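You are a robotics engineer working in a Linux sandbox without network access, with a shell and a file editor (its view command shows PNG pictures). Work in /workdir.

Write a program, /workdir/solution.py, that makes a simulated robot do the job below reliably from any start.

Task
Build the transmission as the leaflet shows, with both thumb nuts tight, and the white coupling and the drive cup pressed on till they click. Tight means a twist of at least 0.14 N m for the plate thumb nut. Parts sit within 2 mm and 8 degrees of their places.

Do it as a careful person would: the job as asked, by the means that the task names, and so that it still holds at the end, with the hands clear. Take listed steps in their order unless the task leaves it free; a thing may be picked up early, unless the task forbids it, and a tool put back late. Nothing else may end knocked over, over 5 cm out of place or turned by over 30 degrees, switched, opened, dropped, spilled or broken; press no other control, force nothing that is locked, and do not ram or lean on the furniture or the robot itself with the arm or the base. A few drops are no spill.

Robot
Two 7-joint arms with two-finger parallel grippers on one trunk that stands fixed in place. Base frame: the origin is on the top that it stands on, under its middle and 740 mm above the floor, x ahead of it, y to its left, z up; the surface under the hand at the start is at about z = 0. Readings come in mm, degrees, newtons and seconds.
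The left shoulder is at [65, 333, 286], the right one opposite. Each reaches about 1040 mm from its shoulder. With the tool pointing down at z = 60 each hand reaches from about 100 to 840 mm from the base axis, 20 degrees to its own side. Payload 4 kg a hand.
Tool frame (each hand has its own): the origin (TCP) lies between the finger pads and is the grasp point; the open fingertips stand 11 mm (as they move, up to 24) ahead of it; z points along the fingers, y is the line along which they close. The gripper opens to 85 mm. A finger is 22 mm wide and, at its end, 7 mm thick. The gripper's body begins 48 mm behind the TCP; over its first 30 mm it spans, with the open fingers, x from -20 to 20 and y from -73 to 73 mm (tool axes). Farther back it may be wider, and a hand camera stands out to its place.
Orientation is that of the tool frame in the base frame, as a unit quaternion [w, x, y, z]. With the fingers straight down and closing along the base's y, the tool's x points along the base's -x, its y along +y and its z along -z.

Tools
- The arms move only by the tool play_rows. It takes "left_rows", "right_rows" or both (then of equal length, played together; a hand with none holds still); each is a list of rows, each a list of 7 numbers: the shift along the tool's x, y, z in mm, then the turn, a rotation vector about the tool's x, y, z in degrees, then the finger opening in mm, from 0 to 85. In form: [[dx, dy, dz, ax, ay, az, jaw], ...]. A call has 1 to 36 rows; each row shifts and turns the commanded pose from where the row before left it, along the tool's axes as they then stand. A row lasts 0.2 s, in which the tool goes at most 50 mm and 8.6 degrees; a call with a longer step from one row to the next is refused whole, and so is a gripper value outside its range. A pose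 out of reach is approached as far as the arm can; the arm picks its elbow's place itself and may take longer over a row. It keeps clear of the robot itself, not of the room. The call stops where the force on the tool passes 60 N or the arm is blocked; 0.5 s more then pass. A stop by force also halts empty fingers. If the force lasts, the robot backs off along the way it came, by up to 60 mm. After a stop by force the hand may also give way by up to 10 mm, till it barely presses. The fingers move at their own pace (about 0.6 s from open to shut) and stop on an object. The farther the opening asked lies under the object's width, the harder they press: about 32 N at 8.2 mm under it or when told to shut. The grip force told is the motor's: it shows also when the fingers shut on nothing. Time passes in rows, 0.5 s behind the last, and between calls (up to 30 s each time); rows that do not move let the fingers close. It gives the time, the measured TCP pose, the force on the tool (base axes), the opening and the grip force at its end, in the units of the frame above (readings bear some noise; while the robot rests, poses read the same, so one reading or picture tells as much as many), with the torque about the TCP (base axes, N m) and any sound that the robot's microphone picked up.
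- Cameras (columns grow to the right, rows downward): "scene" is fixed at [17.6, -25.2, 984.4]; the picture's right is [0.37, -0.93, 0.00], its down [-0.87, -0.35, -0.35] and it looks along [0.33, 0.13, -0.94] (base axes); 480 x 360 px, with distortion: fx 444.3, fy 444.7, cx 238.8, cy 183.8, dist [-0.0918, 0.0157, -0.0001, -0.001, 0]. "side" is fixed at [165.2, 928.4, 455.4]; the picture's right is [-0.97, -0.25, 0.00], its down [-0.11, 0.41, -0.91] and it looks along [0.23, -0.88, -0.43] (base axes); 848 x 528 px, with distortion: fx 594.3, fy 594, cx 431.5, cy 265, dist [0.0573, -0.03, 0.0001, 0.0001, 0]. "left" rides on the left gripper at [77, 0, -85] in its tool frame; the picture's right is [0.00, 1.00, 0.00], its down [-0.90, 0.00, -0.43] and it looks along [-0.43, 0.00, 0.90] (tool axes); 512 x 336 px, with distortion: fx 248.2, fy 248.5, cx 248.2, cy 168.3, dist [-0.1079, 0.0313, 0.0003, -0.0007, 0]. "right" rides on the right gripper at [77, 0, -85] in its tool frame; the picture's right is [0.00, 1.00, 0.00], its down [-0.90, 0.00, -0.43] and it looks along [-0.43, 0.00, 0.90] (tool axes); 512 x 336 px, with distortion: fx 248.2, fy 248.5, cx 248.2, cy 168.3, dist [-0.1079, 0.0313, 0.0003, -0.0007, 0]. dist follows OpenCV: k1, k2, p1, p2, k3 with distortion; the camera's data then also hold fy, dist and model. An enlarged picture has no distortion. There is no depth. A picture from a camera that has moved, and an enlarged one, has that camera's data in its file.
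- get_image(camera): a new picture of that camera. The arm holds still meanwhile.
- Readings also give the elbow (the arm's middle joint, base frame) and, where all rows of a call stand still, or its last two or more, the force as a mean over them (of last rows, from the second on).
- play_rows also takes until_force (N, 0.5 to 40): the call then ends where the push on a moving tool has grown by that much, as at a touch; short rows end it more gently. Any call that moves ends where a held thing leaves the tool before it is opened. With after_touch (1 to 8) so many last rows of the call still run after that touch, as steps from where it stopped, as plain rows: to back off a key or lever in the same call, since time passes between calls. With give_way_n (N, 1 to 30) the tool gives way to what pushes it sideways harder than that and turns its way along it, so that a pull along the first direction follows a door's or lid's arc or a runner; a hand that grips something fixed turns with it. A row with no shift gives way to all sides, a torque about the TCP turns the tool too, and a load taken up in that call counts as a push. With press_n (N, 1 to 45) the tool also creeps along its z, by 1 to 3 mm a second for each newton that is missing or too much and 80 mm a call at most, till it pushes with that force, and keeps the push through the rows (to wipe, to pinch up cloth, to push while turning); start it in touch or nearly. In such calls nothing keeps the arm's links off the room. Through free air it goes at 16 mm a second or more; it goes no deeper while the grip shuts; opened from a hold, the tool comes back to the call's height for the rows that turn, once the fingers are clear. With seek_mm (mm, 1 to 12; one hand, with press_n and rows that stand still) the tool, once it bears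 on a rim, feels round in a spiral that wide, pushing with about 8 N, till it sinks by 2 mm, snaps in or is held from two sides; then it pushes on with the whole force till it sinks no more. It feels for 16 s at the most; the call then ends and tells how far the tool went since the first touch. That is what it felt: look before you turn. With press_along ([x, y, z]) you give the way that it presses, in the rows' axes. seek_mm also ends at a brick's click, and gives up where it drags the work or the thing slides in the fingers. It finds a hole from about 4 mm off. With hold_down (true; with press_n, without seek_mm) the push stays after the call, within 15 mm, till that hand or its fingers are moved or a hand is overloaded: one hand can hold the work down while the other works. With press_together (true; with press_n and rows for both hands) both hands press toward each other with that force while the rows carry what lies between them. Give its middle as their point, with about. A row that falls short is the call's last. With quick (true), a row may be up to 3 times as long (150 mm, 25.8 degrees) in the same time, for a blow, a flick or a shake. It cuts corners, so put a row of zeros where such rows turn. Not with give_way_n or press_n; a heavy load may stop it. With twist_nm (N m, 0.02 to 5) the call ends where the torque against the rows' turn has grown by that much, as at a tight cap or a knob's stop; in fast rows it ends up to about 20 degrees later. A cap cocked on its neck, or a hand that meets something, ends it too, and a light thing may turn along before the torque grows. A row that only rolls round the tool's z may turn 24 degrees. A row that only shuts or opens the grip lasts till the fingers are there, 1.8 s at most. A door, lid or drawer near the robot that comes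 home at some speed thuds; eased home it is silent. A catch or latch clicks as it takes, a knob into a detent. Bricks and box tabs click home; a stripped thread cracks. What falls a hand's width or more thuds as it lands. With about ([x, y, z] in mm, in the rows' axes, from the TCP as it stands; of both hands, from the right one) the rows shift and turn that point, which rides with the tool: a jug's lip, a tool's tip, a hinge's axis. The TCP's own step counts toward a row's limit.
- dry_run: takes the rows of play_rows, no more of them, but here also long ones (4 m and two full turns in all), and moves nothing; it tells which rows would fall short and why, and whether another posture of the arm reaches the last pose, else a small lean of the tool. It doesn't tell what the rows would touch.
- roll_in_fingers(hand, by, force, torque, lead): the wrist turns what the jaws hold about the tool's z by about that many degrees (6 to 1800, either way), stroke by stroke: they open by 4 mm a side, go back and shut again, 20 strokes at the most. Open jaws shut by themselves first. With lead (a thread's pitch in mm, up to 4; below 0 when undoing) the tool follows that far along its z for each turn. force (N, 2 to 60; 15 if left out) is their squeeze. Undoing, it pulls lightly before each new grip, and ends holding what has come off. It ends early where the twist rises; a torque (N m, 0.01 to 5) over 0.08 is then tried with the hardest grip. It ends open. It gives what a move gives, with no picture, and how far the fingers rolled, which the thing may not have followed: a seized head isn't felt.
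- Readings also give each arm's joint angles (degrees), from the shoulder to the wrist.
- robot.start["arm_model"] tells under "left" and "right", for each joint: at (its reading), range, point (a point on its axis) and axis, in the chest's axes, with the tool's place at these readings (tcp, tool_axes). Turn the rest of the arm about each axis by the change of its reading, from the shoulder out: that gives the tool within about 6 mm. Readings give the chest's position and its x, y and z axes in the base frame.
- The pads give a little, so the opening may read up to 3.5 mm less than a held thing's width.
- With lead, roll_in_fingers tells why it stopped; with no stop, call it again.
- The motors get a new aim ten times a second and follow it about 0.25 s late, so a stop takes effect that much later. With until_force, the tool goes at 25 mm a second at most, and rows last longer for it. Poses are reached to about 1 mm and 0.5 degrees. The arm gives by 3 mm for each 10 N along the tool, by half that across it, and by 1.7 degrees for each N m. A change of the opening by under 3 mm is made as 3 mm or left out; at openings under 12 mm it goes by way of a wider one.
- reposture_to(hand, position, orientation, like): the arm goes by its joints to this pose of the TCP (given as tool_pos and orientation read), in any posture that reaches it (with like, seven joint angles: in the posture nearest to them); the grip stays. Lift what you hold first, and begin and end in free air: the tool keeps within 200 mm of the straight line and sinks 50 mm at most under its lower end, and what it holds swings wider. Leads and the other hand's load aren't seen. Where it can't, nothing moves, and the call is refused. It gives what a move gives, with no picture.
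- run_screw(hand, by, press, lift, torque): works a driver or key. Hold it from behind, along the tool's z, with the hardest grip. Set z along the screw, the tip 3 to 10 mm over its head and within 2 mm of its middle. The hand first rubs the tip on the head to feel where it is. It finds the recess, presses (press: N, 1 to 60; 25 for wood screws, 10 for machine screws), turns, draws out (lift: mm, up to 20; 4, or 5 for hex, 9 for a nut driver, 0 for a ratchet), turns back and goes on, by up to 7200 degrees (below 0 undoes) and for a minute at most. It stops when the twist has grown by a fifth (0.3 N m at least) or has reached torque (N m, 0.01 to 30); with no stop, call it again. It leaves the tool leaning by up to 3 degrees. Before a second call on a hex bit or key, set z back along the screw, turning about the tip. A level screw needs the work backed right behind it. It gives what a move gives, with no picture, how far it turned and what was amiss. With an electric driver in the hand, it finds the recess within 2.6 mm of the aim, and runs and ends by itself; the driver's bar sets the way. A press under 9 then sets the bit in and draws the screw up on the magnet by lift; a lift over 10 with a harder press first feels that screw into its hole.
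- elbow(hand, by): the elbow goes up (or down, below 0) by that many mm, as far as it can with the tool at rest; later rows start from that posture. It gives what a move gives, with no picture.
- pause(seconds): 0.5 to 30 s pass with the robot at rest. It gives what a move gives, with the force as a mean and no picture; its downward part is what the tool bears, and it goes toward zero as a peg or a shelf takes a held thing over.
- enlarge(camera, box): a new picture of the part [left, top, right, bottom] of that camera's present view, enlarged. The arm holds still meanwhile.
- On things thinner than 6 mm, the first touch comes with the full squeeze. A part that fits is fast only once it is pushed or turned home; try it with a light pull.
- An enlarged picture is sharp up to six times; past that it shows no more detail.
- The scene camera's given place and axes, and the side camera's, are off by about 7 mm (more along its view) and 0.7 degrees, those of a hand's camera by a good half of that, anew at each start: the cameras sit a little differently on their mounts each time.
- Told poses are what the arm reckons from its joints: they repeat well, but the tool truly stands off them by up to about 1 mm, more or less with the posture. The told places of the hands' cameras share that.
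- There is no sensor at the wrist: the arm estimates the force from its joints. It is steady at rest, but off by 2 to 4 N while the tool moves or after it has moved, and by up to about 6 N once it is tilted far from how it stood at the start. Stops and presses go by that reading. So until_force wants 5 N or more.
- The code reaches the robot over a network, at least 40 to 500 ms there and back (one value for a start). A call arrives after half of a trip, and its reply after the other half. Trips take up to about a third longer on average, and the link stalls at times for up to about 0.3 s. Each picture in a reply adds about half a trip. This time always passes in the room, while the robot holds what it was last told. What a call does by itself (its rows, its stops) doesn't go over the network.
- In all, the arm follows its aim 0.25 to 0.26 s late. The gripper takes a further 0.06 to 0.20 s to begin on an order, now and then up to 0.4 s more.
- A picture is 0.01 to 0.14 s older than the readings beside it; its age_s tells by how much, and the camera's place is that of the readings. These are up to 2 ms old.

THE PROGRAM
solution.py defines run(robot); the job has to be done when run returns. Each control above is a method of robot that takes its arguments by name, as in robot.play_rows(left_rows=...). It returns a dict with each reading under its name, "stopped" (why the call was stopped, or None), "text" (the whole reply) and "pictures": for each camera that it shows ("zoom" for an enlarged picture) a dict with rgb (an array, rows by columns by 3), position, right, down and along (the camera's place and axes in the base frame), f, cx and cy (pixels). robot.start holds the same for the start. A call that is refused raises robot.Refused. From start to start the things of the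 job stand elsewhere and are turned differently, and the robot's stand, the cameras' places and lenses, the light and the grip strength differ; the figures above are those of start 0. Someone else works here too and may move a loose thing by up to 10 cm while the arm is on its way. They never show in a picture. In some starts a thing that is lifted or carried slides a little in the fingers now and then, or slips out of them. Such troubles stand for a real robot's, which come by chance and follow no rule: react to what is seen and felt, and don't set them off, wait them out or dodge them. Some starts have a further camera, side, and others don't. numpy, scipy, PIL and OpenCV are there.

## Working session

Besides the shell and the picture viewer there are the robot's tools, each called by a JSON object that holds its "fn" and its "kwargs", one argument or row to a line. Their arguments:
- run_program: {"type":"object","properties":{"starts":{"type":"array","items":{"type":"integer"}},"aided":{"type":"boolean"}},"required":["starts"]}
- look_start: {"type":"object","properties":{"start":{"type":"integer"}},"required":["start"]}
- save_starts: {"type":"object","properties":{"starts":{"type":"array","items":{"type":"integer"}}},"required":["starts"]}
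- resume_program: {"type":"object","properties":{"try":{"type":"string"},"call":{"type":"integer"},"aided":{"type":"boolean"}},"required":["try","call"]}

Start 0 reads:
t: 0.0
left_tool_pos: [411.2, 355.6, 273.2]
left_orientation: [0.001, 0.0, 1.0, 0.0]
left_ft_force: [0.0, 0.0, 0.0]
left_ft_torque: [0.0, 0.0, 0.0]
left_grip_width: 85.1
left_grasp_force: 0.1
left_joint angles: [57.7, 20.2, 82.4, 105.7, -21.0, 72.7, -149.2]
left_elbow: [150.0, 207.8, 678.0]
right_tool_pos: [375.5, -24.6, 342.4]
right_orientation: [0.0, 0.0, 1.0, 0.0]
right_ft_force: [0.0, 0.0, 0.0]
right_ft_torque: [0.0, 0.0, 0.0]
right_grip_width: 85.1
right_grasp_force: 0.0
right_joint angles: [42.8, 17.6, -1.5, 78.8, 0.4, 83.6, 135.7]
right_elbow: [157.1, -248.1, 686.9]
chest position: [0.0, -0.1, 285.7]
chest axes: [[1.0, 0.0, 0.0], [0.0, 1.0, 0.0], [0.0, 0.0, 1.0]]
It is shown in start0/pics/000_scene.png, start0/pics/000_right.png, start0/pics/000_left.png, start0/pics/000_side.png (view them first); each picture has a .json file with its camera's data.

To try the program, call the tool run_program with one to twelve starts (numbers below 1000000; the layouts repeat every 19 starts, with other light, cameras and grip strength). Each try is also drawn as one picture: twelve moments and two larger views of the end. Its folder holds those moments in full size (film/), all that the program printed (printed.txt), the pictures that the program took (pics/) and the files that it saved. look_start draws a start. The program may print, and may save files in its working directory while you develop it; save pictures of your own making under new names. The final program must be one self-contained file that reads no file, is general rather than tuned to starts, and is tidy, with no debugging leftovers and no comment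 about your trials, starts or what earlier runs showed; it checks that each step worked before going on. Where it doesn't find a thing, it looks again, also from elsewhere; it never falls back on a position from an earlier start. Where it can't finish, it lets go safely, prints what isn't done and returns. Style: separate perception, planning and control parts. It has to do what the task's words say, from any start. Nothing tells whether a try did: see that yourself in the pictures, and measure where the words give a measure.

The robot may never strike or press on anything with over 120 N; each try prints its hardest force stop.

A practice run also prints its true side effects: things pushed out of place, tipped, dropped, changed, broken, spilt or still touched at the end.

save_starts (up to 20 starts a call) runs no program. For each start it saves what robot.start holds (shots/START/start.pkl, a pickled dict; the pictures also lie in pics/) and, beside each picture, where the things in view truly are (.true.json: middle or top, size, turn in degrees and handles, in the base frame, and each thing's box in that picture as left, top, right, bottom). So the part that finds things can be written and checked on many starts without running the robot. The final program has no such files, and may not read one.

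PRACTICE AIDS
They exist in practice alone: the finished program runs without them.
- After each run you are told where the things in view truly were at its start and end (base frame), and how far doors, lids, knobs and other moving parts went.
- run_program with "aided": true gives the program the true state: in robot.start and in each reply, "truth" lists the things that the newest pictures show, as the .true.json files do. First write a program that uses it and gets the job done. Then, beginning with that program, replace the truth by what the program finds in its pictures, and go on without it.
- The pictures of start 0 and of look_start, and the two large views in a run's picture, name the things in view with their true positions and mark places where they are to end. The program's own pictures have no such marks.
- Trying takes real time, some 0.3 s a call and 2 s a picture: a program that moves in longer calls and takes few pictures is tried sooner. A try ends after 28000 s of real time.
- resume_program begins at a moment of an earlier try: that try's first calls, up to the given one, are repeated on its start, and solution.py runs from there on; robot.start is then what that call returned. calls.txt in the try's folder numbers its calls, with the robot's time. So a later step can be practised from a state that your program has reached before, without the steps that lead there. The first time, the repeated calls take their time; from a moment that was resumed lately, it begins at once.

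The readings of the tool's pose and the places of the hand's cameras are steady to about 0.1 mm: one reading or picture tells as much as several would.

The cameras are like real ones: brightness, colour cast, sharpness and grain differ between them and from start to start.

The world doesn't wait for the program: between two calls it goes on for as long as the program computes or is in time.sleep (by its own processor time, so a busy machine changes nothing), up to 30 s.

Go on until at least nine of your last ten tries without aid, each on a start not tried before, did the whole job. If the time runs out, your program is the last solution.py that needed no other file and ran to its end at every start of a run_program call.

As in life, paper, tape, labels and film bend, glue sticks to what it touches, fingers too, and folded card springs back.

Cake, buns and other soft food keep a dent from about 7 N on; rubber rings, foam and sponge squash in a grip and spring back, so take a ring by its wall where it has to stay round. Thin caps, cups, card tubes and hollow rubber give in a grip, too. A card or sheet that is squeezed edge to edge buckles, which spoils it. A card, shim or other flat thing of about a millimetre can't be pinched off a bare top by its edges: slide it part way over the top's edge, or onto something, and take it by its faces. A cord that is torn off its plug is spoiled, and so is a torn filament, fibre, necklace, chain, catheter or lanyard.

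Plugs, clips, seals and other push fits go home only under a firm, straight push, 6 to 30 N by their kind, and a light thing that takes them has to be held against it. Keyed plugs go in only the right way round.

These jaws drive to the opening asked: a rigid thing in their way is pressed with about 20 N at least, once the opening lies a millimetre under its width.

```bash
cd /workdir; ls -laR . | head -50; cat start0/pics/*.json; nproc; free -g; python3 -c "import cv2, scipy, numpy; print(cv2.__version__, scipy.__version__, numpy.__version__)"; pip list 2>/dev/null
```

```text
.:
total 16
drwxr-xr-x  4 agent agent 4096 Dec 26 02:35 .
drwxr-xr-x 22 root  root  4096 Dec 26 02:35 ..
drwxr-xr-x  2 agent agent 4096 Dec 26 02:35 pics
drwxr-xr-x  3 agent agent 4096 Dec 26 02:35 start0

./pics:
total 8
drwxr-xr-x 2 agent agent 4096 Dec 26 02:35 .
drwxr-xr-x 4 agent agent 4096 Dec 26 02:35 ..

./start0:
total 12
drwxr-xr-x 3 agent agent 4096 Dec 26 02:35 .
drwxr-xr-x 4 agent agent 4096 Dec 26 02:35 ..
drwxr-xr-x 2 agent agent 4096 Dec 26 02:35 pics

./start0/pics:
total 1428
drwxr-xr-x 2 agent agent   4096 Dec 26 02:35 .
drwxr-xr-x 3 agent agent   4096 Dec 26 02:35 ..
-rw-r--r-- 1 agent agent    270 Jan  1  1970 000_left.json
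-rw-r--r-- 1 agent agent 228732 Jan  1  1970 000_left.png
-rw-r--r-- 1 agent agent    269 Jan  1  1970 000_right.json
-rw-r--r-- 1 agent agent 247768 Jan  1  1970 000_right.png
-rw-r--r-- 1 agent agent    272 Jan  1  1970 000_scene.json
-rw-r--r-- 1 agent agent 293119 Jan  1  1970 000_scene.png
-rw-r--r-- 1 agent agent    271 Jan  1  1970 000_side.json
-rw-r--r-- 1 agent agent 663015 Jan  1  1970 000_side.png
{"position": [333.8, 354.6, 358.1], "right": [0.0005, 1.0, -0.0], "down": [0.9019, -0.0004, 0.4321], "along": [0.4321, -0.0002, -0.9019], "f": 248.2, "cx": 248.2, "cy": 168.3, "fy": 248.5, "dist": [-0.1079, 0.0313, 0.0003, -0.0007, 0], "model": "radial", "age_s": 0.017}{"position": [299.7, -25.0, 426.8], "right": [0.0001, 1.0, -0.0001], "down": [0.9022, 0.0, 0.4313], "along": [0.4313, -0.0002, -0.9022], "f": 248.2, "cx": 248.2, "cy": 168.3, "fy": 248.5, "dist": [-0.1079, 0.0313, 0.0003, -0.0007, 0], "model": "radial", "age_s": 0.033}{"position": [17.6, -25.2, 984.4], "right": [0.3728, -0.9279, 0.0], "down": [-0.8684, -0.3489, -0.3524], "along": [0.327, 0.1314, -0.9359], "f": 444.3, "cx": 238.8, "cy": 183.8, "fy": 444.7, "dist": [-0.0918, 0.0157, -0.0001, -0.001, 0], "model": "radial", "age_s": 0.033}{"position": [165.2, 928.4, 455.4], "right": [-0.9685, -0.249, 0.0], "down": [-0.1059, 0.4118, -0.9051], "along": [0.2254, -0.8766, -0.4252], "f": 594.3, "cx": 431.5, "cy": 265.0, "fy": 594.0, "dist": [0.0573, -0.03, 0.0001, 0.0001, 0], "model": "radial", "age_s": 0.026}2
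               total        used        free      shared  buff/cache   available
Mem:               3           0           3           0           0           3
Swap:              0           0           0
4.12.0 1.16.1 2.3.5
```

View /workdir/start0/pics/000_scene.png

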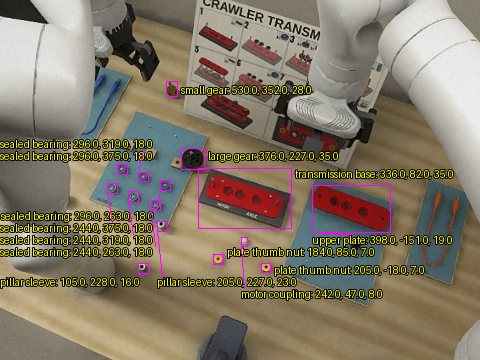

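View /workdir/start0/pics/000_right.png

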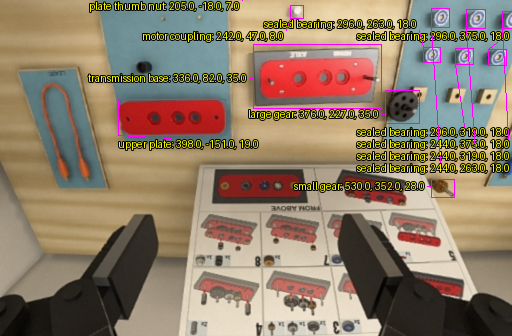

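View /workdir/start0/pics/000_left.png

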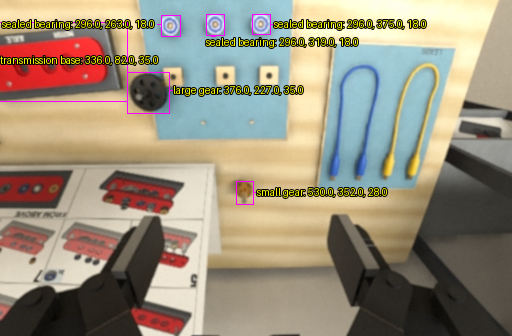

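View /workdir/start0/pics/000_side.png

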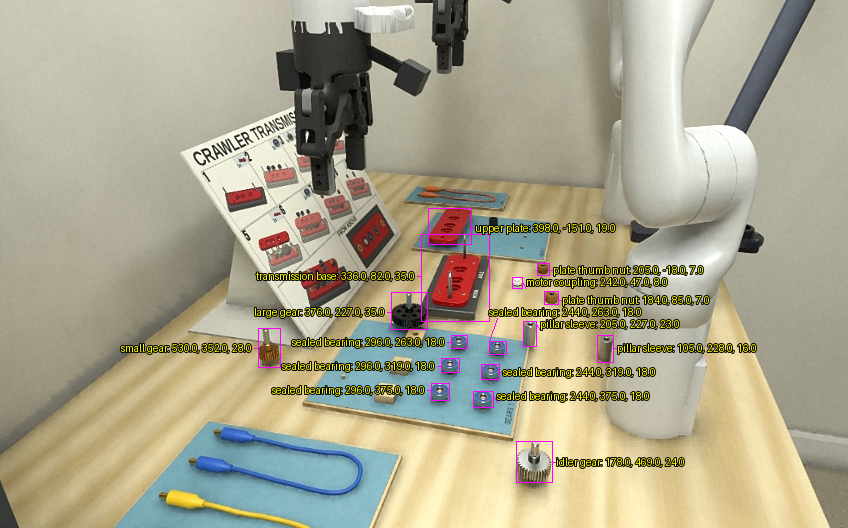

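{"fn": "save_starts", "kwargs": {
  "starts": [0,1,2,3,4,5,6,7,8,9,10,11,12,13,14,15,16,17,18]
}}

```text
shots/0: start.pkl, pics/000_scene.true.json, pics/000_right.true.json, pics/000_left.true.json, pics/000_side.true.json
shots/1: start.pkl, pics/000_scene.true.json, pics/000_right.true.json, pics/000_left.true.json, pics/000_side.true.json
shots/2: start.pkl, pics/000_scene.true.json, pics/000_right.true.json, pics/000_left.true.json, pics/000_side.true.json
shots/3: start.pkl, pics/000_scene.true.json, pics/000_right.true.json, pics/000_left.true.json, pics/000_side.true.json
shots/4: start.pkl, pics/000_scene.true.json, pics/000_right.true.json, pics/000_left.true.json, pics/000_side.true.json
shots/5: start.pkl, pics/000_scene.true.json, pics/000_right.true.json, pics/000_left.true.json, pics/000_side.true.json
shots/6: start.pkl, pics/000_scene.true.json, pics/000_right.true.json, pics/000_left.true.json, pics/000_side.true.json
shots/7: start.pkl, pics/000_scene.true.json, pics/000_right.true.json, pics/000_left.true.json, pics/000_side.true.json
shots/8: start.pkl, pics/000_scene.true.json, pics/000_right.true.json, pics/000_left.true.json, pics/000_side.true.json
shots/9: start.pkl, pics/000_scene.true.json, pics/000_right.true.json, pics/000_left.true.json, pics/000_side.true.json
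shots/10: start.pkl, pics/000_scene.true.json, pics/000_right.true.json, pics/000_left.true.json, pics/000_side.true.json
shots/11: start.pkl, pics/000_scene.true.json, pics/000_right.true.json, pics/000_left.true.json, pics/000_side.true.json
shots/12: start.pkl, pics/000_scene.true.json, pics/000_right.true.json, pics/000_left.true.json, pics/000_side.true.json
shots/13: start.pkl, pics/000_scene.true.json, pics/000_right.true.json, pics/000_left.true.json, pics/000_side.true.json
shots/14: start.pkl, pics/000_scene.true.json, pics/000_right.true.json, pics/000_left.true.json, pics/000_side.true.json
shots/15: start.pkl, pics/000_scene.true.json, pics/000_right.true.json, pics/000_left.true.json, pics/000_side.true.json
shots/16: start.pkl, pics/000_scene.true.json, pics/000_right.true.json, pics/000_left.true.json, pics/000_side.true.json
shots/17: start.pkl, pics/000_scene.true.json, pics/000_right.true.json, pics/000_left.true.json, pics/000_side.true.json
shots/18: start.pkl, pics/000_scene.true.json, pics/000_right.true.json, pics/000_left.true.json, pics/000_side.true.json
```

```bash
cd /workdir; ls -R shots/0; for c in scene right left side; do echo == $c; cat shots/0/pics/000_$c.true.json; echo; done; python3 -c "
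import pickle
d=pickle.load(open('shots/0/start.pkl','rb'))
for k,v in d.items():
    if k=='pictures':
        for c,p in v.items(): print(c,{a:(b if a!='rgb' else b.shape) for a,b in p.items()})
    else: print(k,':',v)
"
```

```text
shots/0:
pics
start.pkl

shots/0/pics:
000_left.json
000_left.png
000_left.true.json
000_right.json
000_right.png
000_right.true.json
000_scene.json
000_scene.png
000_scene.true.json
000_side.json
000_side.png
000_side.true.json
== scene
{"time_s": 0.0, "things": [{"name": "transmission base", "centre": [336.0, 82.0, 35.0], "size": [196.0, 84.0, 69.0], "yaw": -87.0, "tilt": 0, "foot_top_z": [0.0, 69.0], "box": [198, 168, 291, 228]}, {"name": "sealed bearing", "centre": [296.0, 375.0, 18.0], "size": [22.0, 22.0, 7.0], "yaw": -90.0, "tilt": 0, "foot_top_z": [14.0, 21.0], "box": [117, 164, 127, 174]}, {"name": "sealed bearing", "centre": [296.0, 319.0, 18.0], "size": [22.0, 22.0, 7.0], "yaw": -90.0, "tilt": 0, "foot_top_z": [14.0, 21.0], "box": [138, 172, 148, 181]}, {"name": "sealed bearing", "centre": [296.0, 263.0, 18.0], "size": [22.0, 22.0, 7.0], "yaw": -90.0, "tilt": 0, "foot_top_z": [14.0, 21.0], "box": [160, 180, 170, 190]}, {"name": "sealed bearing", "centre": [244.0, 375.0, 18.0], "size": [22.0, 22.0, 7.0], "yaw": -90.0, "tilt": 0, "foot_top_z": [14.0, 21.0], "box": [107, 183, 117, 193]}, {"name": "sealed bearing", "centre": [244.0, 319.0, 18.0], "size": [22.0, 22.0, 7.0], "yaw": -90.0, "tilt": 0, "foot_top_z": [14.0, 21.0], "box": [128, 191, 138, 202]}, {"name": "sealed bearing", "centre": [244.0, 263.0, 18.0], "size": [22.0, 22.0, 7.0], "yaw": -90.0, "tilt": 0, "foot_top_z": [14.0, 21.0], "box": [151, 200, 160, 210]}, {"name": "small gear", "centre": [530.0, 352.0, 28.0], "size": [23.0, 23.0, 56.0], "yaw": -75.0, "tilt": 0, "foot_top_z":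 [0.0, 56.0], "box": [166, 81, 177, 96]}, {"name": "idler gear", "centre": [178.0, 469.0, 24.0], "size": [31.0, 31.0, 48.0], "yaw": 87.0, "tilt": 0, "foot_top_z": [0.0, 48.0]}, {"name": "large gear", "centre": [376.0, 227.0, 35.0], "size": [47.0, 47.0, 56.0], "yaw": -164.0, "tilt": 0, "foot_top_z": [7.0, 63.0], "box": [181, 148, 204, 169]}, {"name": "pillar sleeve", "centre": [205.0, 227.0, 23.0], "size": [16.0, 15.0, 31.0], "yaw": 164.0, "tilt": 0, "foot_top_z": [7.0, 38.0], "box": [157, 221, 167, 231]}, {"name": "pillar sleeve", "centre": [105.0, 228.0, 16.0], "size": [16.0, 15.0, 31.0], "yaw": 18.0, "tilt": 0, "foot_top_z": [0.0, 31.0], "box": [138, 263, 148, 273]}, {"name": "upper plate", "centre": [398.0, -151.0, 19.0], "size": [176.0, 56.0, 8.0], "yaw": -90.0, "tilt": 0, "foot_top_z": [15.0, 23.0], "box": [312, 185, 390, 232]}, {"name": "plate thumb nut", "centre": [205.0, -18.0, 7.0], "size": [20.0, 20.0, 13.0], "yaw": 27.0, "tilt": 0, "foot_top_z": [0.0, 13.0], "box": [261, 263, 270, 272]}, {"name": "plate thumb nut", "centre": [184.0, 85.0, 7.0], "size": [20.0, 20.0, 13.0], "yaw": -22.0, "tilt": 0, "foot_top_z": [0.0, 13.0], "box": [213, 254, 223, 264]}, {"name": "motor coupling", "centre": [242.0, 47.0, 8.0], "size": [16.0, 16.0, 15.0], "yaw": 118.0, "tilt": 0, "foot_top_z": [0.0, 15.0], "box": [241, 237, 247, 246]}]}
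== right
{"time_s": 0.0, "things": [{"name": "transmission base", "centre": [336.0, 82.0, 35.0], "size": [196.0, 84.0, 69.0], "yaw": -87.0, "tilt": 0, "foot_top_z": [0.0, 69.0], "box": [253, 44, 381, 108]}, {"name": "sealed bearing", "centre": [296.0, 375.0, 18.0], "size": [22.0, 22.0, 7.0], "yaw": -90.0, "tilt": 0, "foot_top_z": [14.0, 21.0], "box": [488, 49, 506, 65]}, {"name": "sealed bearing", "centre": [296.0, 319.0, 18.0], "size": [22.0, 22.0, 7.0], "yaw": -90.0, "tilt": 0, "foot_top_z": [14.0, 21.0], "box": [455, 48, 473, 64]}, {"name": "sealed bearing", "centre": [296.0, 263.0, 18.0], "size": [22.0, 22.0, 7.0], "yaw": -90.0, "tilt": 0, "foot_top_z": [14.0, 21.0], "box": [423, 47, 440, 62]}, {"name": "sealed bearing", "centre": [244.0, 375.0, 18.0], "size": [22.0, 22.0, 7.0], "yaw": -90.0, "tilt": 0, "foot_top_z": [14.0, 21.0], "box": [502, 11, 515, 28]}, {"name": "sealed bearing", "centre": [244.0, 319.0, 18.0], "size": [22.0, 22.0, 7.0], "yaw": -90.0, "tilt": 0, "foot_top_z": [14.0, 21.0], "box": [466, 9, 485, 28]}, {"name": "sealed bearing", "centre": [244.0, 263.0, 18.0], "size": [22.0, 22.0, 7.0], "yaw": -90.0, "tilt": 0, "foot_top_z": [14.0, 21.0], "box": [431, 8, 449, 27]}, {"name": "small gear", "centre": [530.0, 352.0, 28.0], "size": [23.0, 23.0, 56.0], "yaw": -75.0, "tilt": 0, "foot_top_z": [0.0, 56.0], "box": [431, 179, 454, 197]}, {"name": "idler gear", "centre": [178.0, 469.0, 24.0], "size": [31.0, 31.0, 48.0], "yaw": 87.0, "tilt": 0, "foot_top_z": [0.0, 48.0]}, {"name": "large gear", "centre": [376.0, 227.0, 35.0], "size": [47.0, 47.0, 56.0], "yaw": -164.0, "tilt": 0, "foot_top_z": [7.0, 63.0], "box": [385, 90, 419, 123]}, {"name": "pillar sleeve", "centre": [205.0, 227.0, 23.0], "size": [16.0, 15.0, 31.0], "yaw": 164.0, "tilt": 0, "foot_top_z": [7.0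, 38.0]}, {"name": "pillar sleeve", "centre": [105.0, 228.0, 16.0], "size": [16.0, 15.0, 31.0], "yaw": 18.0, "tilt": 0, "foot_top_z": [0.0, 31.0]}, {"name": "upper plate", "centre": [398.0, -151.0, 19.0], "size": [176.0, 56.0, 8.0], "yaw": -90.0, "tilt": 0, "foot_top_z": [15.0, 23.0], "box": [118, 99, 225, 135]}, {"name": "plate thumb nut", "centre": [205.0, -18.0, 7.0], "size": [20.0, 20.0, 13.0], "yaw": 27.0, "tilt": 0, "foot_top_z": [0.0, 13.0], "box": [246, -13, 258, -8]}, {"name": "plate thumb nut", "centre": [184.0, 85.0, 7.0], "size": [20.0, 20.0, 13.0], "yaw": -22.0, "tilt": 0, "foot_top_z": [0.0, 13.0]}, {"name": "motor coupling", "centre": [242.0, 47.0, 8.0], "size": [16.0, 16.0, 15.0], "yaw": 118.0, "tilt": 0, "foot_top_z": [0.0, 15.0], "box": [290, 5, 303, 18]}]}
== left
{"time_s": 0.0, "things": [{"name": "transmission base", "centre": [336.0, 82.0, 35.0], "size": [196.0, 84.0, 69.0], "yaw": -87.0, "tilt": 0, "foot_top_z": [0.0, 69.0], "box": [-20, 22, 127, 101]}, {"name": "sealed bearing", "centre": [296.0, 375.0, 18.0], "size": [22.0, 22.0, 7.0], "yaw": -90.0, "tilt": 0, "foot_top_z": [14.0, 21.0], "box": [252, 14, 270, 34]}, {"name": "sealed bearing", "centre": [296.0, 319.0, 18.0], "size": [22.0, 22.0, 7.0], "yaw": -90.0, "tilt": 0, "foot_top_z": [14.0, 21.0], "box": [206, 14, 224, 35]}, {"name": "sealed bearing", "centre": [296.0, 263.0, 18.0], "size": [22.0, 22.0, 7.0], "yaw": -90.0, "tilt": 0, "foot_top_z": [14.0, 21.0], "box": [161, 15, 180, 36]}, {"name": "sealed bearing", "centre": [244.0, 375.0, 18.0], "size": [22.0, 22.0, 7.0], "yaw": -90.0, "tilt": 0, "foot_top_z": [14.0, 21.0]}, {"name": "sealed bearing", "centre": [244.0, 319.0, 18.0], "size": [22.0, 22.0, 7.0], "yaw": -90.0, "tilt": 0, "foot_top_z": [14.0, 21.0]}, {"name": "sealed bearing", "centre":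 [244.0, 263.0, 18.0], "size": [22.0, 22.0, 7.0], "yaw": -90.0, "tilt": 0, "foot_top_z": [14.0, 21.0]}, {"name": "small gear", "centre": [530.0, 352.0, 28.0], "size": [23.0, 23.0, 56.0], "yaw": -75.0, "tilt": 0, "foot_top_z": [0.0, 56.0], "box": [236, 181, 253, 204]}, {"name": "idler gear", "centre": [178.0, 469.0, 24.0], "size": [31.0, 31.0, 48.0], "yaw": 87.0, "tilt": 0, "foot_top_z": [0.0, 48.0]}, {"name": "large gear", "centre": [376.0, 227.0, 35.0], "size": [47.0, 47.0, 56.0], "yaw": -164.0, "tilt": 0, "foot_top_z": [7.0, 63.0], "box": [127, 72, 169, 113]}, {"name": "pillar sleeve", "centre": [205.0, 227.0, 23.0], "size": [16.0, 15.0, 31.0], "yaw": 164.0, "tilt": 0, "foot_top_z": [7.0, 38.0]}, {"name": "pillar sleeve", "centre": [105.0, 228.0, 16.0], "size": [16.0, 15.0, 31.0], "yaw": 18.0, "tilt": 0, "foot_top_z": [0.0, 31.0]}, {"name": "upper plate", "centre": [398.0, -151.0, 19.0], "size": [176.0, 56.0, 8.0], "yaw": -90.0, "tilt": 0, "foot_top_z": [15.0, 23.0]}, {"name": "plate thumb nut", "centre": [205.0, -18.0, 7.0], "size": [20.0, 20.0, 13.0], "yaw": 27.0, "tilt": 0, "foot_top_z": [0.0, 13.0]}, {"name": "plate thumb nut", "centre": [184.0, 85.0, 7.0], "size": [20.0, 20.0, 13.0], "yaw": -22.0, "tilt": 0, "foot_top_z": [0.0, 13.0]}, {"name": "motor coupling", "centre": [242.0, 47.0, 8.0], "size": [16.0, 16.0, 15.0], "yaw": 118.0, "tilt": 0, "foot_top_z": [0.0, 15.0]}]}
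== side
{"time_s": 0.0, "things": [{"name": "transmission base", "centre": [336.0, 82.0, 35.0], "size": [196.0, 84.0, 69.0], "yaw": -87.0, "tilt": 0, "foot_top_z": [0.0, 69.0], "box": [421, 234, 489, 321]}, {"name": "sealed bearing", "centre": [296.0, 375.0, 18.0], "size": [22.0, 22.0, 7.0], "yaw": -90.0, "tilt": 0, "foot_top_z": [14.0, 21.0], "box": [431, 383, 449, 400]}, {"name": "sealed bearing", "centre": [296.0, 319.0, 18.0], "size": [22.0, 22.0, 7.0], "yaw": -90.0, "tilt": 0, "foot_top_z": [14.0, 21.0], "box": [441, 358, 459, 372]}, {"name": "sealed bearing", "centre": [296.0, 263.0, 18.0], "size": [22.0, 22.0, 7.0], "yaw": -90.0, "tilt": 0, "foot_top_z": [14.0, 21.0], "box": [451, 335, 467, 348]}, {"name": "sealed bearing", "centre": [244.0, 375.0, 18.0], "size": [22.0, 22.0, 7.0], "yaw": -90.0, "tilt": 0, "foot_top_z": [14.0, 21.0], "box": [473, 391, 493, 407]}, {"name": "sealed bearing", "centre": [244.0, 319.0, 18.0], "size": [22.0, 22.0, 7.0], "yaw": -90.0, "tilt": 0, "foot_top_z": [14.0, 21.0], "box": [481, 364, 499, 379]}, {"name": "sealed bearing", "centre": [244.0, 263.0, 18.0], "size": [22.0, 22.0, 7.0], "yaw": -90.0, "tilt": 0, "foot_top_z": [14.0, 21.0], "box": [489, 341, 506, 354]}, {"name": "small gear", "centre": [530.0, 352.0, 28.0], "size": [23.0, 23.0, 56.0], "yaw": -75.0, "tilt": 0, "foot_top_z": [0.0, 56.0], "box": [258, 328, 280, 367]}, {"name": "idler gear", "centre": [178.0, 469.0, 24.0], "size": [31.0, 31.0, 48.0], "yaw": 87.0, "tilt": 0, "foot_top_z": [0.0, 48.0], "box": [516, 441, 552, 482]}, {"name": "large gear", "centre": [376.0, 227.0, 35.0], "size": [47.0, 47.0, 56.0], "yaw": -164.0, "tilt": 0, "foot_top_z": [7.0, 63.0], "box": [391, 292, 427, 329]}, {"name": "pillar sleeve", "centre": [205.0, 227.0, 23.0], "size": [16.0, 15.0, 31.0],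 "yaw": 164.0, "tilt": 0, "foot_top_z": [7.0, 38.0], "box": [523, 321, 536, 346]}, {"name": "pillar sleeve", "centre": [105.0, 228.0, 16.0], "size": [16.0, 15.0, 31.0], "yaw": 18.0, "tilt": 0, "foot_top_z": [0.0, 31.0], "box": [597, 335, 613, 362]}, {"name": "upper plate", "centre": [398.0, -151.0, 19.0], "size": [176.0, 56.0, 8.0], "yaw": -90.0, "tilt": 0, "foot_top_z": [15.0, 23.0], "box": [428, 208, 471, 244]}, {"name": "plate thumb nut", "centre": [205.0, -18.0, 7.0], "size": [20.0, 20.0, 13.0], "yaw": 27.0, "tilt": 0, "foot_top_z": [0.0, 13.0], "box": [537, 263, 549, 275]}, {"name": "plate thumb nut", "centre": [184.0, 85.0, 7.0], "size": [20.0, 20.0, 13.0], "yaw": -22.0, "tilt": 0, "foot_top_z": [0.0, 13.0], "box": [544, 291, 558, 304]}, {"name": "motor coupling", "centre": [242.0, 47.0, 8.0], "size": [16.0, 16.0, 15.0], "yaw": 118.0, "tilt": 0, "foot_top_z": [0.0, 15.0], "box": [512, 277, 522, 288]}]}
stopped : None
text : t: 0.0
left_tool_pos: [411.2, 355.6, 273.2]
left_orientation: [0.001, 0.0, 1.0, 0.0]
left_ft_force: [0.0, 0.0, 0.0]
left_ft_torque: [0.0, 0.0, 0.0]
left_grip_width: 85.1
left_grasp_force: 0.1
left_joint angles: [57.7, 20.2, 82.4, 105.7, -21.0, 72.7, -149.2]
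left_elbow: [150.0, 207.8, 678.0]
right_tool_pos: [375.5, -24.6, 342.4]
right_orientation: [0.0, 0.0, 1.0, 0.0]
right_ft_force: [0.0, 0.0, 0.0]
right_ft_torque: [0.0, 0.0, 0.0]
right_grip_width: 85.1
right_grasp_force: 0.0
right_joint angles: [42.8, 17.6, -1.5, 78.8, 0.4, 83.6, 135.7]
right_elbow: [157.1, -248.1, 686.9]
chest position: [0.0, -0.1, 285.7]
chest axes: [[1.0, 0.0, 0.0], [0.0, 1.0, 0.0], [0.0, 0.0, 1.0]]
t : 0.0
left_tool_pos : [411.2, 355.6, 273.2]
left_orientation : [0.001, 0.0, 1.0, 0.0]
left_ft_force : [0.0, 0.0, 0.0]
left_ft_torque : [0.0, 0.0, 0.0]
left_grip_width : 85.1
left_grasp_force : 0.1
left_joint angles : [57.7, 20.2, 82.4, 105.7, -21.0, 72.7, -149.2]
left_elbow : [150.0, 207.8, 678.0]
right_tool_pos : [375.5, -24.6, 342.4]
right_orientation : [0.0, 0.0, 1.0, 0.0]
right_ft_force : [0.0, 0.0, 0.0]
right_ft_torque : [0.0, 0.0, 0.0]
right_grip_width : 85.1
right_grasp_force : 0.0
right_joint angles : [42.8, 17.6, -1.5, 78.8, 0.4, 83.6, 135.7]
right_elbow : [157.1, -248.1, 686.9]
chest position : [0.0, -0.1, 285.7]
chest axes : [[1.0, 0.0, 0.0], [0.0, 1.0, 0.0], [0.0, 0.0, 1.0]]
scene {'position': array([ 17.6, -25.2, 984.4]), 'right': array([ 0.3728, -0.9279,  0.    ]), 'down': array([-0.8684, -0.3489, -0.3524]), 'along': array([ 0.327 ,  0.1314, -0.9359]), 'f': 444.3, 'cx': 238.8, 'cy': 183.8, 'fy': 444.7, 'dist': array([-0.0918,  0.0157, -0.0001, -0.001 ,  0.    ]), 'model': 'radial', 'age_s': 0.033, 'rgb': (360, 480, 3)}
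right {'position': array([299.7, -25. , 426.8]), 'right': array([ 1.e-04,  1.e+00, -1.e-04]), 'down': array([0.9022, 0.    , 0.4313]), 'along': array([ 4.313e-01, -2.000e-04, -9.022e-01]), 'f': 248.2, 'cx': 248.2, 'cy': 168.3, 'fy': 248.5, 'dist': array([-0.1079,  0.0313,  0.0003, -0.0007,  0.    ]), 'model': 'radial', 'age_s': 0.033, 'rgb': (336, 512, 3)}
left {'position': array([333.8, 354.6, 358.1]), 'right': array([ 5.e-04,  1.e+00, -0.e+00]), 'down': array([ 9.019e-01, -4.000e-04,  4.321e-01]), 'along': array([ 4.321e-01, -2.000e-04, -9.019e-01]), 'f': 248.2, 'cx': 248.2, 'cy': 168.3, 'fy': 248.5, 'dist': array([-0.1079,  0.0313,  0.0003, -0.0007,  0.    ]), 'model': 'radial', 'age_s': 0.017, 'rgb': (336, 512, 3)}
side {'position': array([165.2, 928.4, 455.4]), 'right': array([-0.9685, -0.249 ,  0.    ]), 'down': array([-0.1059,  0.4118, -0.9051]), 'along': array([ 0.2254, -0.8766, -0.4252]), 'f': 594.3, 'cx': 431.5, 'cy': 265.0, 'fy': 594.0, 'dist': array([ 0.0573, -0.03  ,  0.0001,  0.0001,  0.    ]), 'model': 'radial', 'age_s': 0.026, 'rgb': (528, 848, 3)}
arm_model : {'left': {'at': [57.73, 20.22, 82.42, 105.66, -21.04, 72.65, -149.24], 'range': [[-175.0, 175.0], [-126.0, 126.0], [-175.0, 175.0], [2.0, 145.0], [-175.0, 175.0], [-117.0, 117.0], [-175.0, 175.0]], 'point': [[60.0, 330.0, -128.3], [64.5, 332.9, 0.0], [108.8, 274.8, 197.5], [150.0, 207.9, 392.7], [323.6, 304.0, 328.6], [410.6, 355.6, 297.1], [410.9, 355.5, 129.6]], 'axis': [[0.0, 0.0, -1.0], [0.8455, 0.5339, 0.0], [0.1845, -0.2922, 0.9384], [-0.3851, 0.8569, 0.3426], [0.8209, 0.4877, -0.2972], [-0.5108, 0.8597, -0.0002], [0.001, 0.0004, -1.0]], 'slides': [False, False, False, False, False, False, False], 'tcp': [411.0, 355.5, -12.4], 'tool_axes': [[-1.0, 0.0008, -0.001], [0.0008, 1.0, 0.0004], [0.001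, 0.0004, -1.0]]}, 'right': {'at': [42.84, 17.57, -1.48, 78.84, 0.44, 83.58, 135.68], 'range': [[-175.0, 175.0], [-126.0, 126.0], [-175.0, 175.0], [2.0, 145.0], [-175.0, 175.0], [-117.0, 117.0], [-175.0, 175.0]], 'point': [[60.0, -330.0, -128.3], [63.7, -333.9, 0.0], [114.6, -295.4, 200.6], [156.7, -247.7, 401.2], [300.4, -98.4, 378.0], [375.7, -24.8, 366.2], [375.6, -24.6, 198.8]], 'axis': [[0.0, 0.0, 1.0], [-0.68, 0.7332, 0.0], [-0.2213, -0.2053, -0.9534], [-0.6978, 0.7162, 0.0078], [-0.7112, -0.6941, 0.1115], [-0.6985, 0.7156, 0.0002], [-0.0001, -0.0004, 1.0]], 'slides': [False, False, False, False, False, False, False], 'tcp': [375.6, -24.6, 56.7], 'tool_axes': [[-1.0, 0.0003, -0.0001], [0.0003, 1.0, 0.0004], [0.0001, 0.0004, -1.0]]}}
```

```bash
cd /workdir; cat > /tmp/m.py <<'E'
import json,glob
for s in range(19):
    th={}
    L=[]
    for c in ['scene','right','left','side']:
        try: d=json.load(open(f'shots/{s}/pics/000_{c}.true.json'))
        except: continue
        for t in d['things']:
            k=(t['name'],tuple(t['centre']))
            if k not in th: th[k]=t
    print('--',s, [c for c in ['scene','right','left','side'] if glob.glob(f'shots/{s}/pics/000_{c}.png')])
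    for k,t in th.items():
        if t['name']=='sealed bearing': print('  B',t['centre'],end='');continue
        print('\n  ' if t['name']=='small gear' else '  ',t['name'],t['centre'],t['size'],t['yaw'],t['tilt'],t['foot_top_z'])
E
python3 /tmp/m.py | head -120
python3 - <<'E'
from PIL import Image
W=Image.new('RGB',(480*4,360*3))
for s in range(12):
    W.paste(Image.open(f'/workdir/shots/{s}/pics/000_scene.png').convert('RGB'),(480*(s%4),360*(s//4)))
W.save('/tmp/scenes.png')
E
```

```text
-- 0 ['scene', 'right', 'left', 'side']
   transmission base [336.0, 82.0, 35.0] [196.0, 84.0, 69.0] -87.0 0 [0.0, 69.0]
  B [296.0, 375.0, 18.0]  B [296.0, 319.0, 18.0]  B [296.0, 263.0, 18.0]  B [244.0, 375.0, 18.0]  B [244.0, 319.0, 18.0]  B [244.0, 263.0, 18.0]
   small gear [530.0, 352.0, 28.0] [23.0, 23.0, 56.0] -75.0 0 [0.0, 56.0]
   idler gear [178.0, 469.0, 24.0] [31.0, 31.0, 48.0] 87.0 0 [0.0, 48.0]
   large gear [376.0, 227.0, 35.0] [47.0, 47.0, 56.0] -164.0 0 [7.0, 63.0]
   pillar sleeve [205.0, 227.0, 23.0] [16.0, 15.0, 31.0] 164.0 0 [7.0, 38.0]
   pillar sleeve [105.0, 228.0, 16.0] [16.0, 15.0, 31.0] 18.0 0 [0.0, 31.0]
   upper plate [398.0, -151.0, 19.0] [176.0, 56.0, 8.0] -90.0 0 [15.0, 23.0]
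   plate thumb nut [205.0, -18.0, 7.0] [20.0, 20.0, 13.0] 27.0 0 [0.0, 13.0]
   plate thumb nut [184.0, 85.0, 7.0] [20.0, 20.0, 13.0] -22.0 0 [0.0, 13.0]
   motor coupling [242.0, 47.0, 8.0] [16.0, 16.0, 15.0] 118.0 0 [0.0, 15.0]
-- 1 ['scene', 'right', 'left', 'side']
   transmission base [361.0, 41.0, 35.0] [196.0, 84.0, 69.0] -82.0 0 [0.0, 69.0]
  B [284.0, 319.0, 18.0]  B [283.0, 263.0, 18.0]  B [281.0, 207.0, 18.0]  B [232.0, 320.0, 18.0]  B [231.0, 265.0, 18.0]  B [229.0, 209.0, 18.0]
   small gear [259.0, 413.0, 28.0] [23.0, 23.0, 56.0] -150.0 0 [0.0, 56.0]
   idler gear [168.0, 386.0, 24.0] [31.0, 31.0, 48.0] 119.0 0 [0.0, 48.0]
   large gear [463.0, 358.0, 24.0] [47.0, 47.0, 56.0] -168.0 37 [-15.0, 63.0]
   pillar sleeve [237.0, 143.0, 8.0] [16.0, 15.0, 31.0] -179.0 90 [-2.0, 18.0]
   pillar sleeve [238.0, -34.0, 16.0] [16.0, 15.0, 31.0] -88.0 0 [0.0, 31.0]
   upper plate [398.0, -201.0, 19.0] [176.0, 56.0, 8.0] -90.0 0 [15.0, 23.0]
   plate thumb nut [190.0, 59.0, 7.0] [20.0, 20.0, 13.0] -26.0 0 [0.0, 13.0]
   plate thumb nut [446.0, -82.0, 7.0] [20.0, 20.0, 13.0] 80.0 0 [0.0, 13.0]
   motor coupling [244.0, -224.0, 15.0] [16.0, 16.0, 15.0] 125.0 0 [7.0, 22.0]
-- 2 ['scene', 'right', 'left', 'side']
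   transmission base [284.0, 24.0, 35.0] [196.0, 84.0, 69.0] -99.0 0 [0.0, 69.0]
  B [246.0, 325.0, 18.0]  B [246.0, 269.0, 18.0]  B [246.0, 213.0, 18.0]  B [194.0, 325.0, 18.0]  B [194.0, 269.0, 18.0]  B [194.0, 213.0, 18.0]
   small gear [233.0, 398.0, 28.0] [23.0, 23.0, 56.0] 37.0 0 [0.0, 56.0]
   idler gear [466.0, 284.0, 24.0] [31.0, 31.0, 48.0] 146.0 0 [0.0, 48.0]
   large gear [67.0, 173.0, 28.0] [47.0, 47.0, 56.0] 155.0 0 [0.0, 56.0]
   pillar sleeve [137.0, 136.0, 16.0] [16.0, 15.0, 31.0] -19.0 0 [0.0, 31.0]
   pillar sleeve [306.0, 358.0, 23.0] [16.0, 15.0, 31.0] 95.0 0 [7.0, 38.0]
   upper plate [348.0, -201.0, 19.0] [176.0, 56.0, 8.0] -90.0 0 [15.0, 23.0]
   plate thumb nut [187.0, -60.0, 7.0] [20.0, 20.0, 13.0] 127.0 0 [0.0, 13.0]
   plate thumb nut [174.0, -261.0, 14.0] [20.0, 20.0, 13.0] 14.0 0 [7.0, 20.0]
   motor coupling [397.0, -11.0, 8.0] [16.0, 16.0, 15.0] -34.0 0 [0.0, 15.0]
-- 3 ['scene', 'right', 'left', 'side']
   transmission base [304.0, 121.0, 35.0] [196.0, 84.0, 69.0] -86.0 0 [0.0, 69.0]
  B [219.0, 408.0, 18.0]  B [219.0, 352.0, 18.0]  B [220.0, 296.0, 18.0]  B [167.0, 407.0, 18.0]  B [168.0, 351.0, 18.0]  B [168.0, 295.0, 18.0]
   small gear [129.0, 275.0, 35.0] [23.0, 23.0, 56.0] -55.0 0 [7.0, 63.0]
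   idler gear [312.0, 430.0, 31.0] [31.0, 31.0, 48.0] -34.0 0 [7.0, 55.0]
   large gear [269.0, 491.0, 28.0] [47.0, 47.0, 56.0] -10.0 0 [0.0, 56.0]
   pillar sleeve [395.0, 150.0, 16.0] [16.0, 15.0, 31.0] 175.0 0 [0.0, 31.0]
   pillar sleeve [236.0, 234.0, 8.0] [16.0, 15.0, 31.0] -178.0 90 [0.0, 15.0]
   upper plate [348.0, -101.0, 19.0] [176.0, 56.0, 8.0] -90.0 0 [15.0, 23.0]
   plate thumb nut [263.0, -37.0, 14.0] [20.0, 20.0, 13.0] -102.0 0 [7.0, 20.0]
   plate thumb nut [162.0, -191.0, 14.0] [20.0, 20.0, 13.0] -146.0 0 [7.0, 20.0]
   motor coupling [223.0, 212.0, 8.0] [16.0, 16.0, 15.0] 100.0 0 [0.0, 15.0]
-- 4 ['scene', 'right', 'left', 'side']
   transmission base [283.0, 25.0, 35.0] [196.0, 84.0, 69.0] -97.0 0 [0.0, 69.0]
  B [246.0, 325.0, 18.0]  B [246.0, 269.0, 18.0]  B [246.0, 213.0, 18.0]  B [194.0, 325.0, 18.0]  B [194.0, 269.0, 18.0]  B [194.0, 213.0, 18.0]
   small gear [155.0, 77.0, 28.0] [23.0, 23.0, 56.0] -36.0 0 [0.0, 56.0]
   idler gear [195.0, 419.0, 24.0] [31.0, 31.0, 48.0] -93.0 0 [0.0, 48.0]
   large gear [333.0, 237.0, 35.0] [47.0, 47.0, 56.0] 96.0 0 [7.0, 63.0]
   pillar sleeve [118.0, 123.0, 16.0] [16.0, 15.0, 31.0] 43.0 0 [0.0, 31.0]
   pillar sleeve [507.0, 298.0, 16.0] [16.0, 15.0, 31.0] 128.0 0 [0.0, 31.0]
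   upper plate [348.0, -201.0, 19.0] [176.0, 56.0, 8.0] -90.0 0 [15.0, 23.0]
   plate thumb nut [225.0, -292.0, 14.0] [20.0, 20.0, 13.0] -27.0 0 [7.0, 20.0]
   plate thumb nut [236.0, -230.0, 14.0] [20.0, 20.0, 13.0] 178.0 0 [7.0, 20.0]
   motor coupling [380.0, -35.0, 8.0] [16.0, 16.0, 15.0] -107.0 0 [0.0, 15.0]
-- 5 ['scene', 'right', 'left', 'side']
   transmission base [320.0, -11.0, 35.0] [196.0, 84.0, 69.0] -87.0 0 [0.0, 69.0]
  B [277.0, 277.0, 18.0]  B [280.0, 221.0, 18.0]  B [283.0, 165.0, 18.0]  B [225.0, 275.0, 18.0]  B [228.0, 219.0, 18.0]  B [231.0, 163.0, 18.0]
   small gear [138.0, 287.0, 11.0] [23.0, 23.0, 56.0] -87.0 90 [-2.0, 25.0]
   idler gear [403.0, 320.0, 31.0] [31.0, 31.0, 48.0] 97.0 0 [7.0, 55.0]
   large gear [198.0, -86.0, 28.0] [47.0, 47.0, 56.0] -44.0 0 [0.0, 56.0]
   pillar sleeve [493.0, 308.0, 16.0] [16.0, 15.0, 31.0] 83.0 0 [0.0, 31.0]
   pillar sleeve [203.0, 24.0, 16.0] [16.0, 15.0, 31.0] -48.0 0 [0.0, 31.0]
   upper plate [398.0, -251.0, 19.0] [176.0, 56.0, 8.0] -90.0 0 [15.0, 23.0]
   plate thumb nut [434.0, 33.0, 7.0] [20.0, 20.0, 13.0] 152.0 0 [0.0, 13.0]
   plate thumb nut [241.0, -309.0, 14.0] [20.0, 20.0, 13.0] 70.0 0 [7.0, 20.0]
   motor coupling [99.0, -261.0, 8.0] [16.0, 16.0, 15.0] -21.0 0 [0.0, 15.0]
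-- 6 ['scene', 'right', 'left', 'side']
   transmission base [316.0, 43.0, 35.0] [196.0, 84.0, 69.0] -82.0 0 [0.0, 69.0]
  B [296.0, 325.0, 18.0]  B [296.0, 269.0, 18.0]  B [296.0, 213.0, 18.0]  B [244.0, 325.0, 18.0]  B [244.0, 269.0, 18.0]  B [244.0, 213.0, 18.0]
   small gear [98.0, 213.0, 28.0] [23.0, 23.0, 56.0] -15.0 0 [0.0, 56.0]
   idler gear [521.0, 329.0, 24.0] [31.0, 31.0, 48.0] 58.0 0 [0.0, 48.0]
   large gear [189.0, 2.0, 28.0] [47.0, 47.0, 56.0] -19.0 0 [0.0, 56.0]
   pillar sleeve [383.0, 345.0, 23.0] [16.0, 15.0, 31.0] 16.0 0 [7.0, 38.0]
   pillar sleeve [227.0, 99.0, 16.0] [16.0, 15.0, 31.0] -179.0 0 [0.0, 31.0]
   upper plate [398.0, -201.0, 19.0] [176.0, 56.0, 8.0] -90.0 0 [15.0, 23.0]
   plate thumb nut [520.0, -203.0, 7.0] [20.0, 20.0, 13.0] 70.0 0 [0.0, 13.0]
   plate thumb nut [135.0, -74.0, 7.0] [20.0, 20.0, 13.0] -59.0 0 [0.0, 13.0]
   motor coupling [415.0, -34.0, 8.0] [16.0, 16.0, 15.0] -179.0 0 [0.0, 15.0]
-- 7 ['scene', 'right', 'left', 'side']
   transmission base [284.0, -80.0, 35.0] [196.0, 84.0, 69.0] -90.0 0 [0.0, 69.0]
  B [246.0, 225.0, 18.0]  B [246.0, 169.0, 18.0]  B [246.0, 113.0, 18.0]  B [194.0, 225.0, 18.0]  B [194.0, 169.0, 18.0]  B [194.0, 113.0, 18.0]
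   small gear [431.0, 176.0, 28.0] [23.0, 23.0, 56.0] -42.0 0 [0.0, 56.0]
   idler gear [186.0, 3.0, 24.0] [31.0, 31.0, 48.0] -135.0 0 [0.0, 48.0]
   large gear [102.0, 100.0, 28.0] [47.0, 47.0, 56.0] 33.0 0 [0.0, 56.0]
   pillar sleeve [363.0, 92.0, 23.0] [16.0, 15.0, 31.0] -75.0 0 [7.0, 38.0]
   pillar sleeve [62.0, 233.0, 16.0] [16.0, 15.0, 31.0] 103.0 0 [0.0, 31.0]
   upper plate [348.0, -301.0, 19.0] [176.0, 56.0, 8.0] -90.0 0 [15.0, 23.0]
   plate thumb nut [185.0, -153.0, 7.0] [20.0, 20.0, 13.0] -38.0 0 [0.0, 13.0]
   plate thumb nut [396.0, -121.0, 7.0] [20.0, 20.0, 13.0] 12.0 0 [0.0, 13.0]
   motor coupling [103.0, -222.0, 8.0] [16.0, 16.0, 15.0] -16.0 0 [0.0, 15.0]
-- 8 ['scene', 'right', 'left', 'side']
   transmission base [288.0, 34.0, 35.0] [196.0, 84.0, 69.0] -90.0 0 [0.0, 69.0]
  B [246.0, 325.0, 18.0]  B [246.0, 269.0, 18.0]  B [246.0, 213.0, 18.0]  B [194.0, 325.0, 18.0]  B [194.0, 269.0, 18.0]  B [194.0, 213.0, 18.0]
   small gear [439.0, 327.0, 28.0] [23.0, 23.0, 56.0] 67.0 0 [0.0, 56.0]
   idler gear [340.0, 229.0, 31.0] [31.0, 31.0, 48.0] -127.0 0 [7.0, 55.0]
   large gear [147.0, 91.0, 28.0] [47.0, 47.0, 56.0] -153.0 0 [0.0, 56.0]
   pillar sleeve [245.0, 403.0, 8.0] [16.0, 15.0, 31.0] 4.0 90 [-3.0, 18.0]
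   pillar sleeve [205.0, 132.0, 16.0] [16.0, 15.0, 31.0] -134.0 0 [0.0, 31.0]
   upper plate [348.0, -201.0, 19.0] [176.0, 56.0, 8.0] -90.0 0 [15.0, 23.0]
   plate thumb nut [405.0, 1.0, 7.0] [20.0, 20.0, 13.0] -54.0 0 [0.0, 13.0]
   plate thumb nut [142.0, 1.0, 7.0] [20.0, 20.0, 13.0] -84.0 0 [0.0, 13.0]
   motor coupling [269.0, -117.0, 15.0] [16.0, 16.0, 15.0] 69.0 0 [7.0, 22.0]
-- 9 ['scene', 'right', 'left', 'side']
   transmission base [341.0, 0.0, 35.0] [196.0, 84.0, 69.0] -89.0 0 [0.0, 69.0]
  B [280.0, 286.0, 18.0]  B [281.0, 231.0, 18.0]  B [283.0, 175.0, 18.0]  B [228.0, 285.0, 18.0]  B [229.0, 229.0, 18.0]  B [231.0, 173.0, 18.0]
   small gear [212.0, 140.0, 18.0] [23.0, 23.0, 56.0] 92.0 90 [5.0, 32.0]
   idler gear [198.0, -75.0, 24.0] [31.0, 31.0, 48.0] -56.0 0 [0.0, 48.0]
   large gear [241.0, 40.0, 28.0] [47.0, 47.0, 56.0] 102.0 0 [0.0, 56.0]
   pillar sleeve [261.0, 326.0, 23.0] [16.0, 15.0, 31.0] 87.0 0 [7.0, 38.0]
   pillar sleeve [316.0, 175.0, 23.0] [16.0, 15.0, 31.0] 92.0 0 [7.0, 38.0]
   upper plate [399.0, -237.0, 19.0] [176.0, 56.0, 8.0] -88.0 0 [15.0, 23.0]
   plate thumb nut [447.0, -32.0, 7.0] [20.0, 20.0, 13.0] 72.0 0 [0.0, 13.0]
   plate thumb nut [137.0, -159.0, 7.0] [20.0, 20.0, 13.0] 123.0 0 [0.0, 13.0]
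   motor coupling [82.0, -214.0, 8.0] [16.0, 16.0, 15.0] -8.0 0 [0.0, 15.0]Exception ignored on flushing sys.stdout:
BrokenPipeError: [Errno 32] Broken pipe
```

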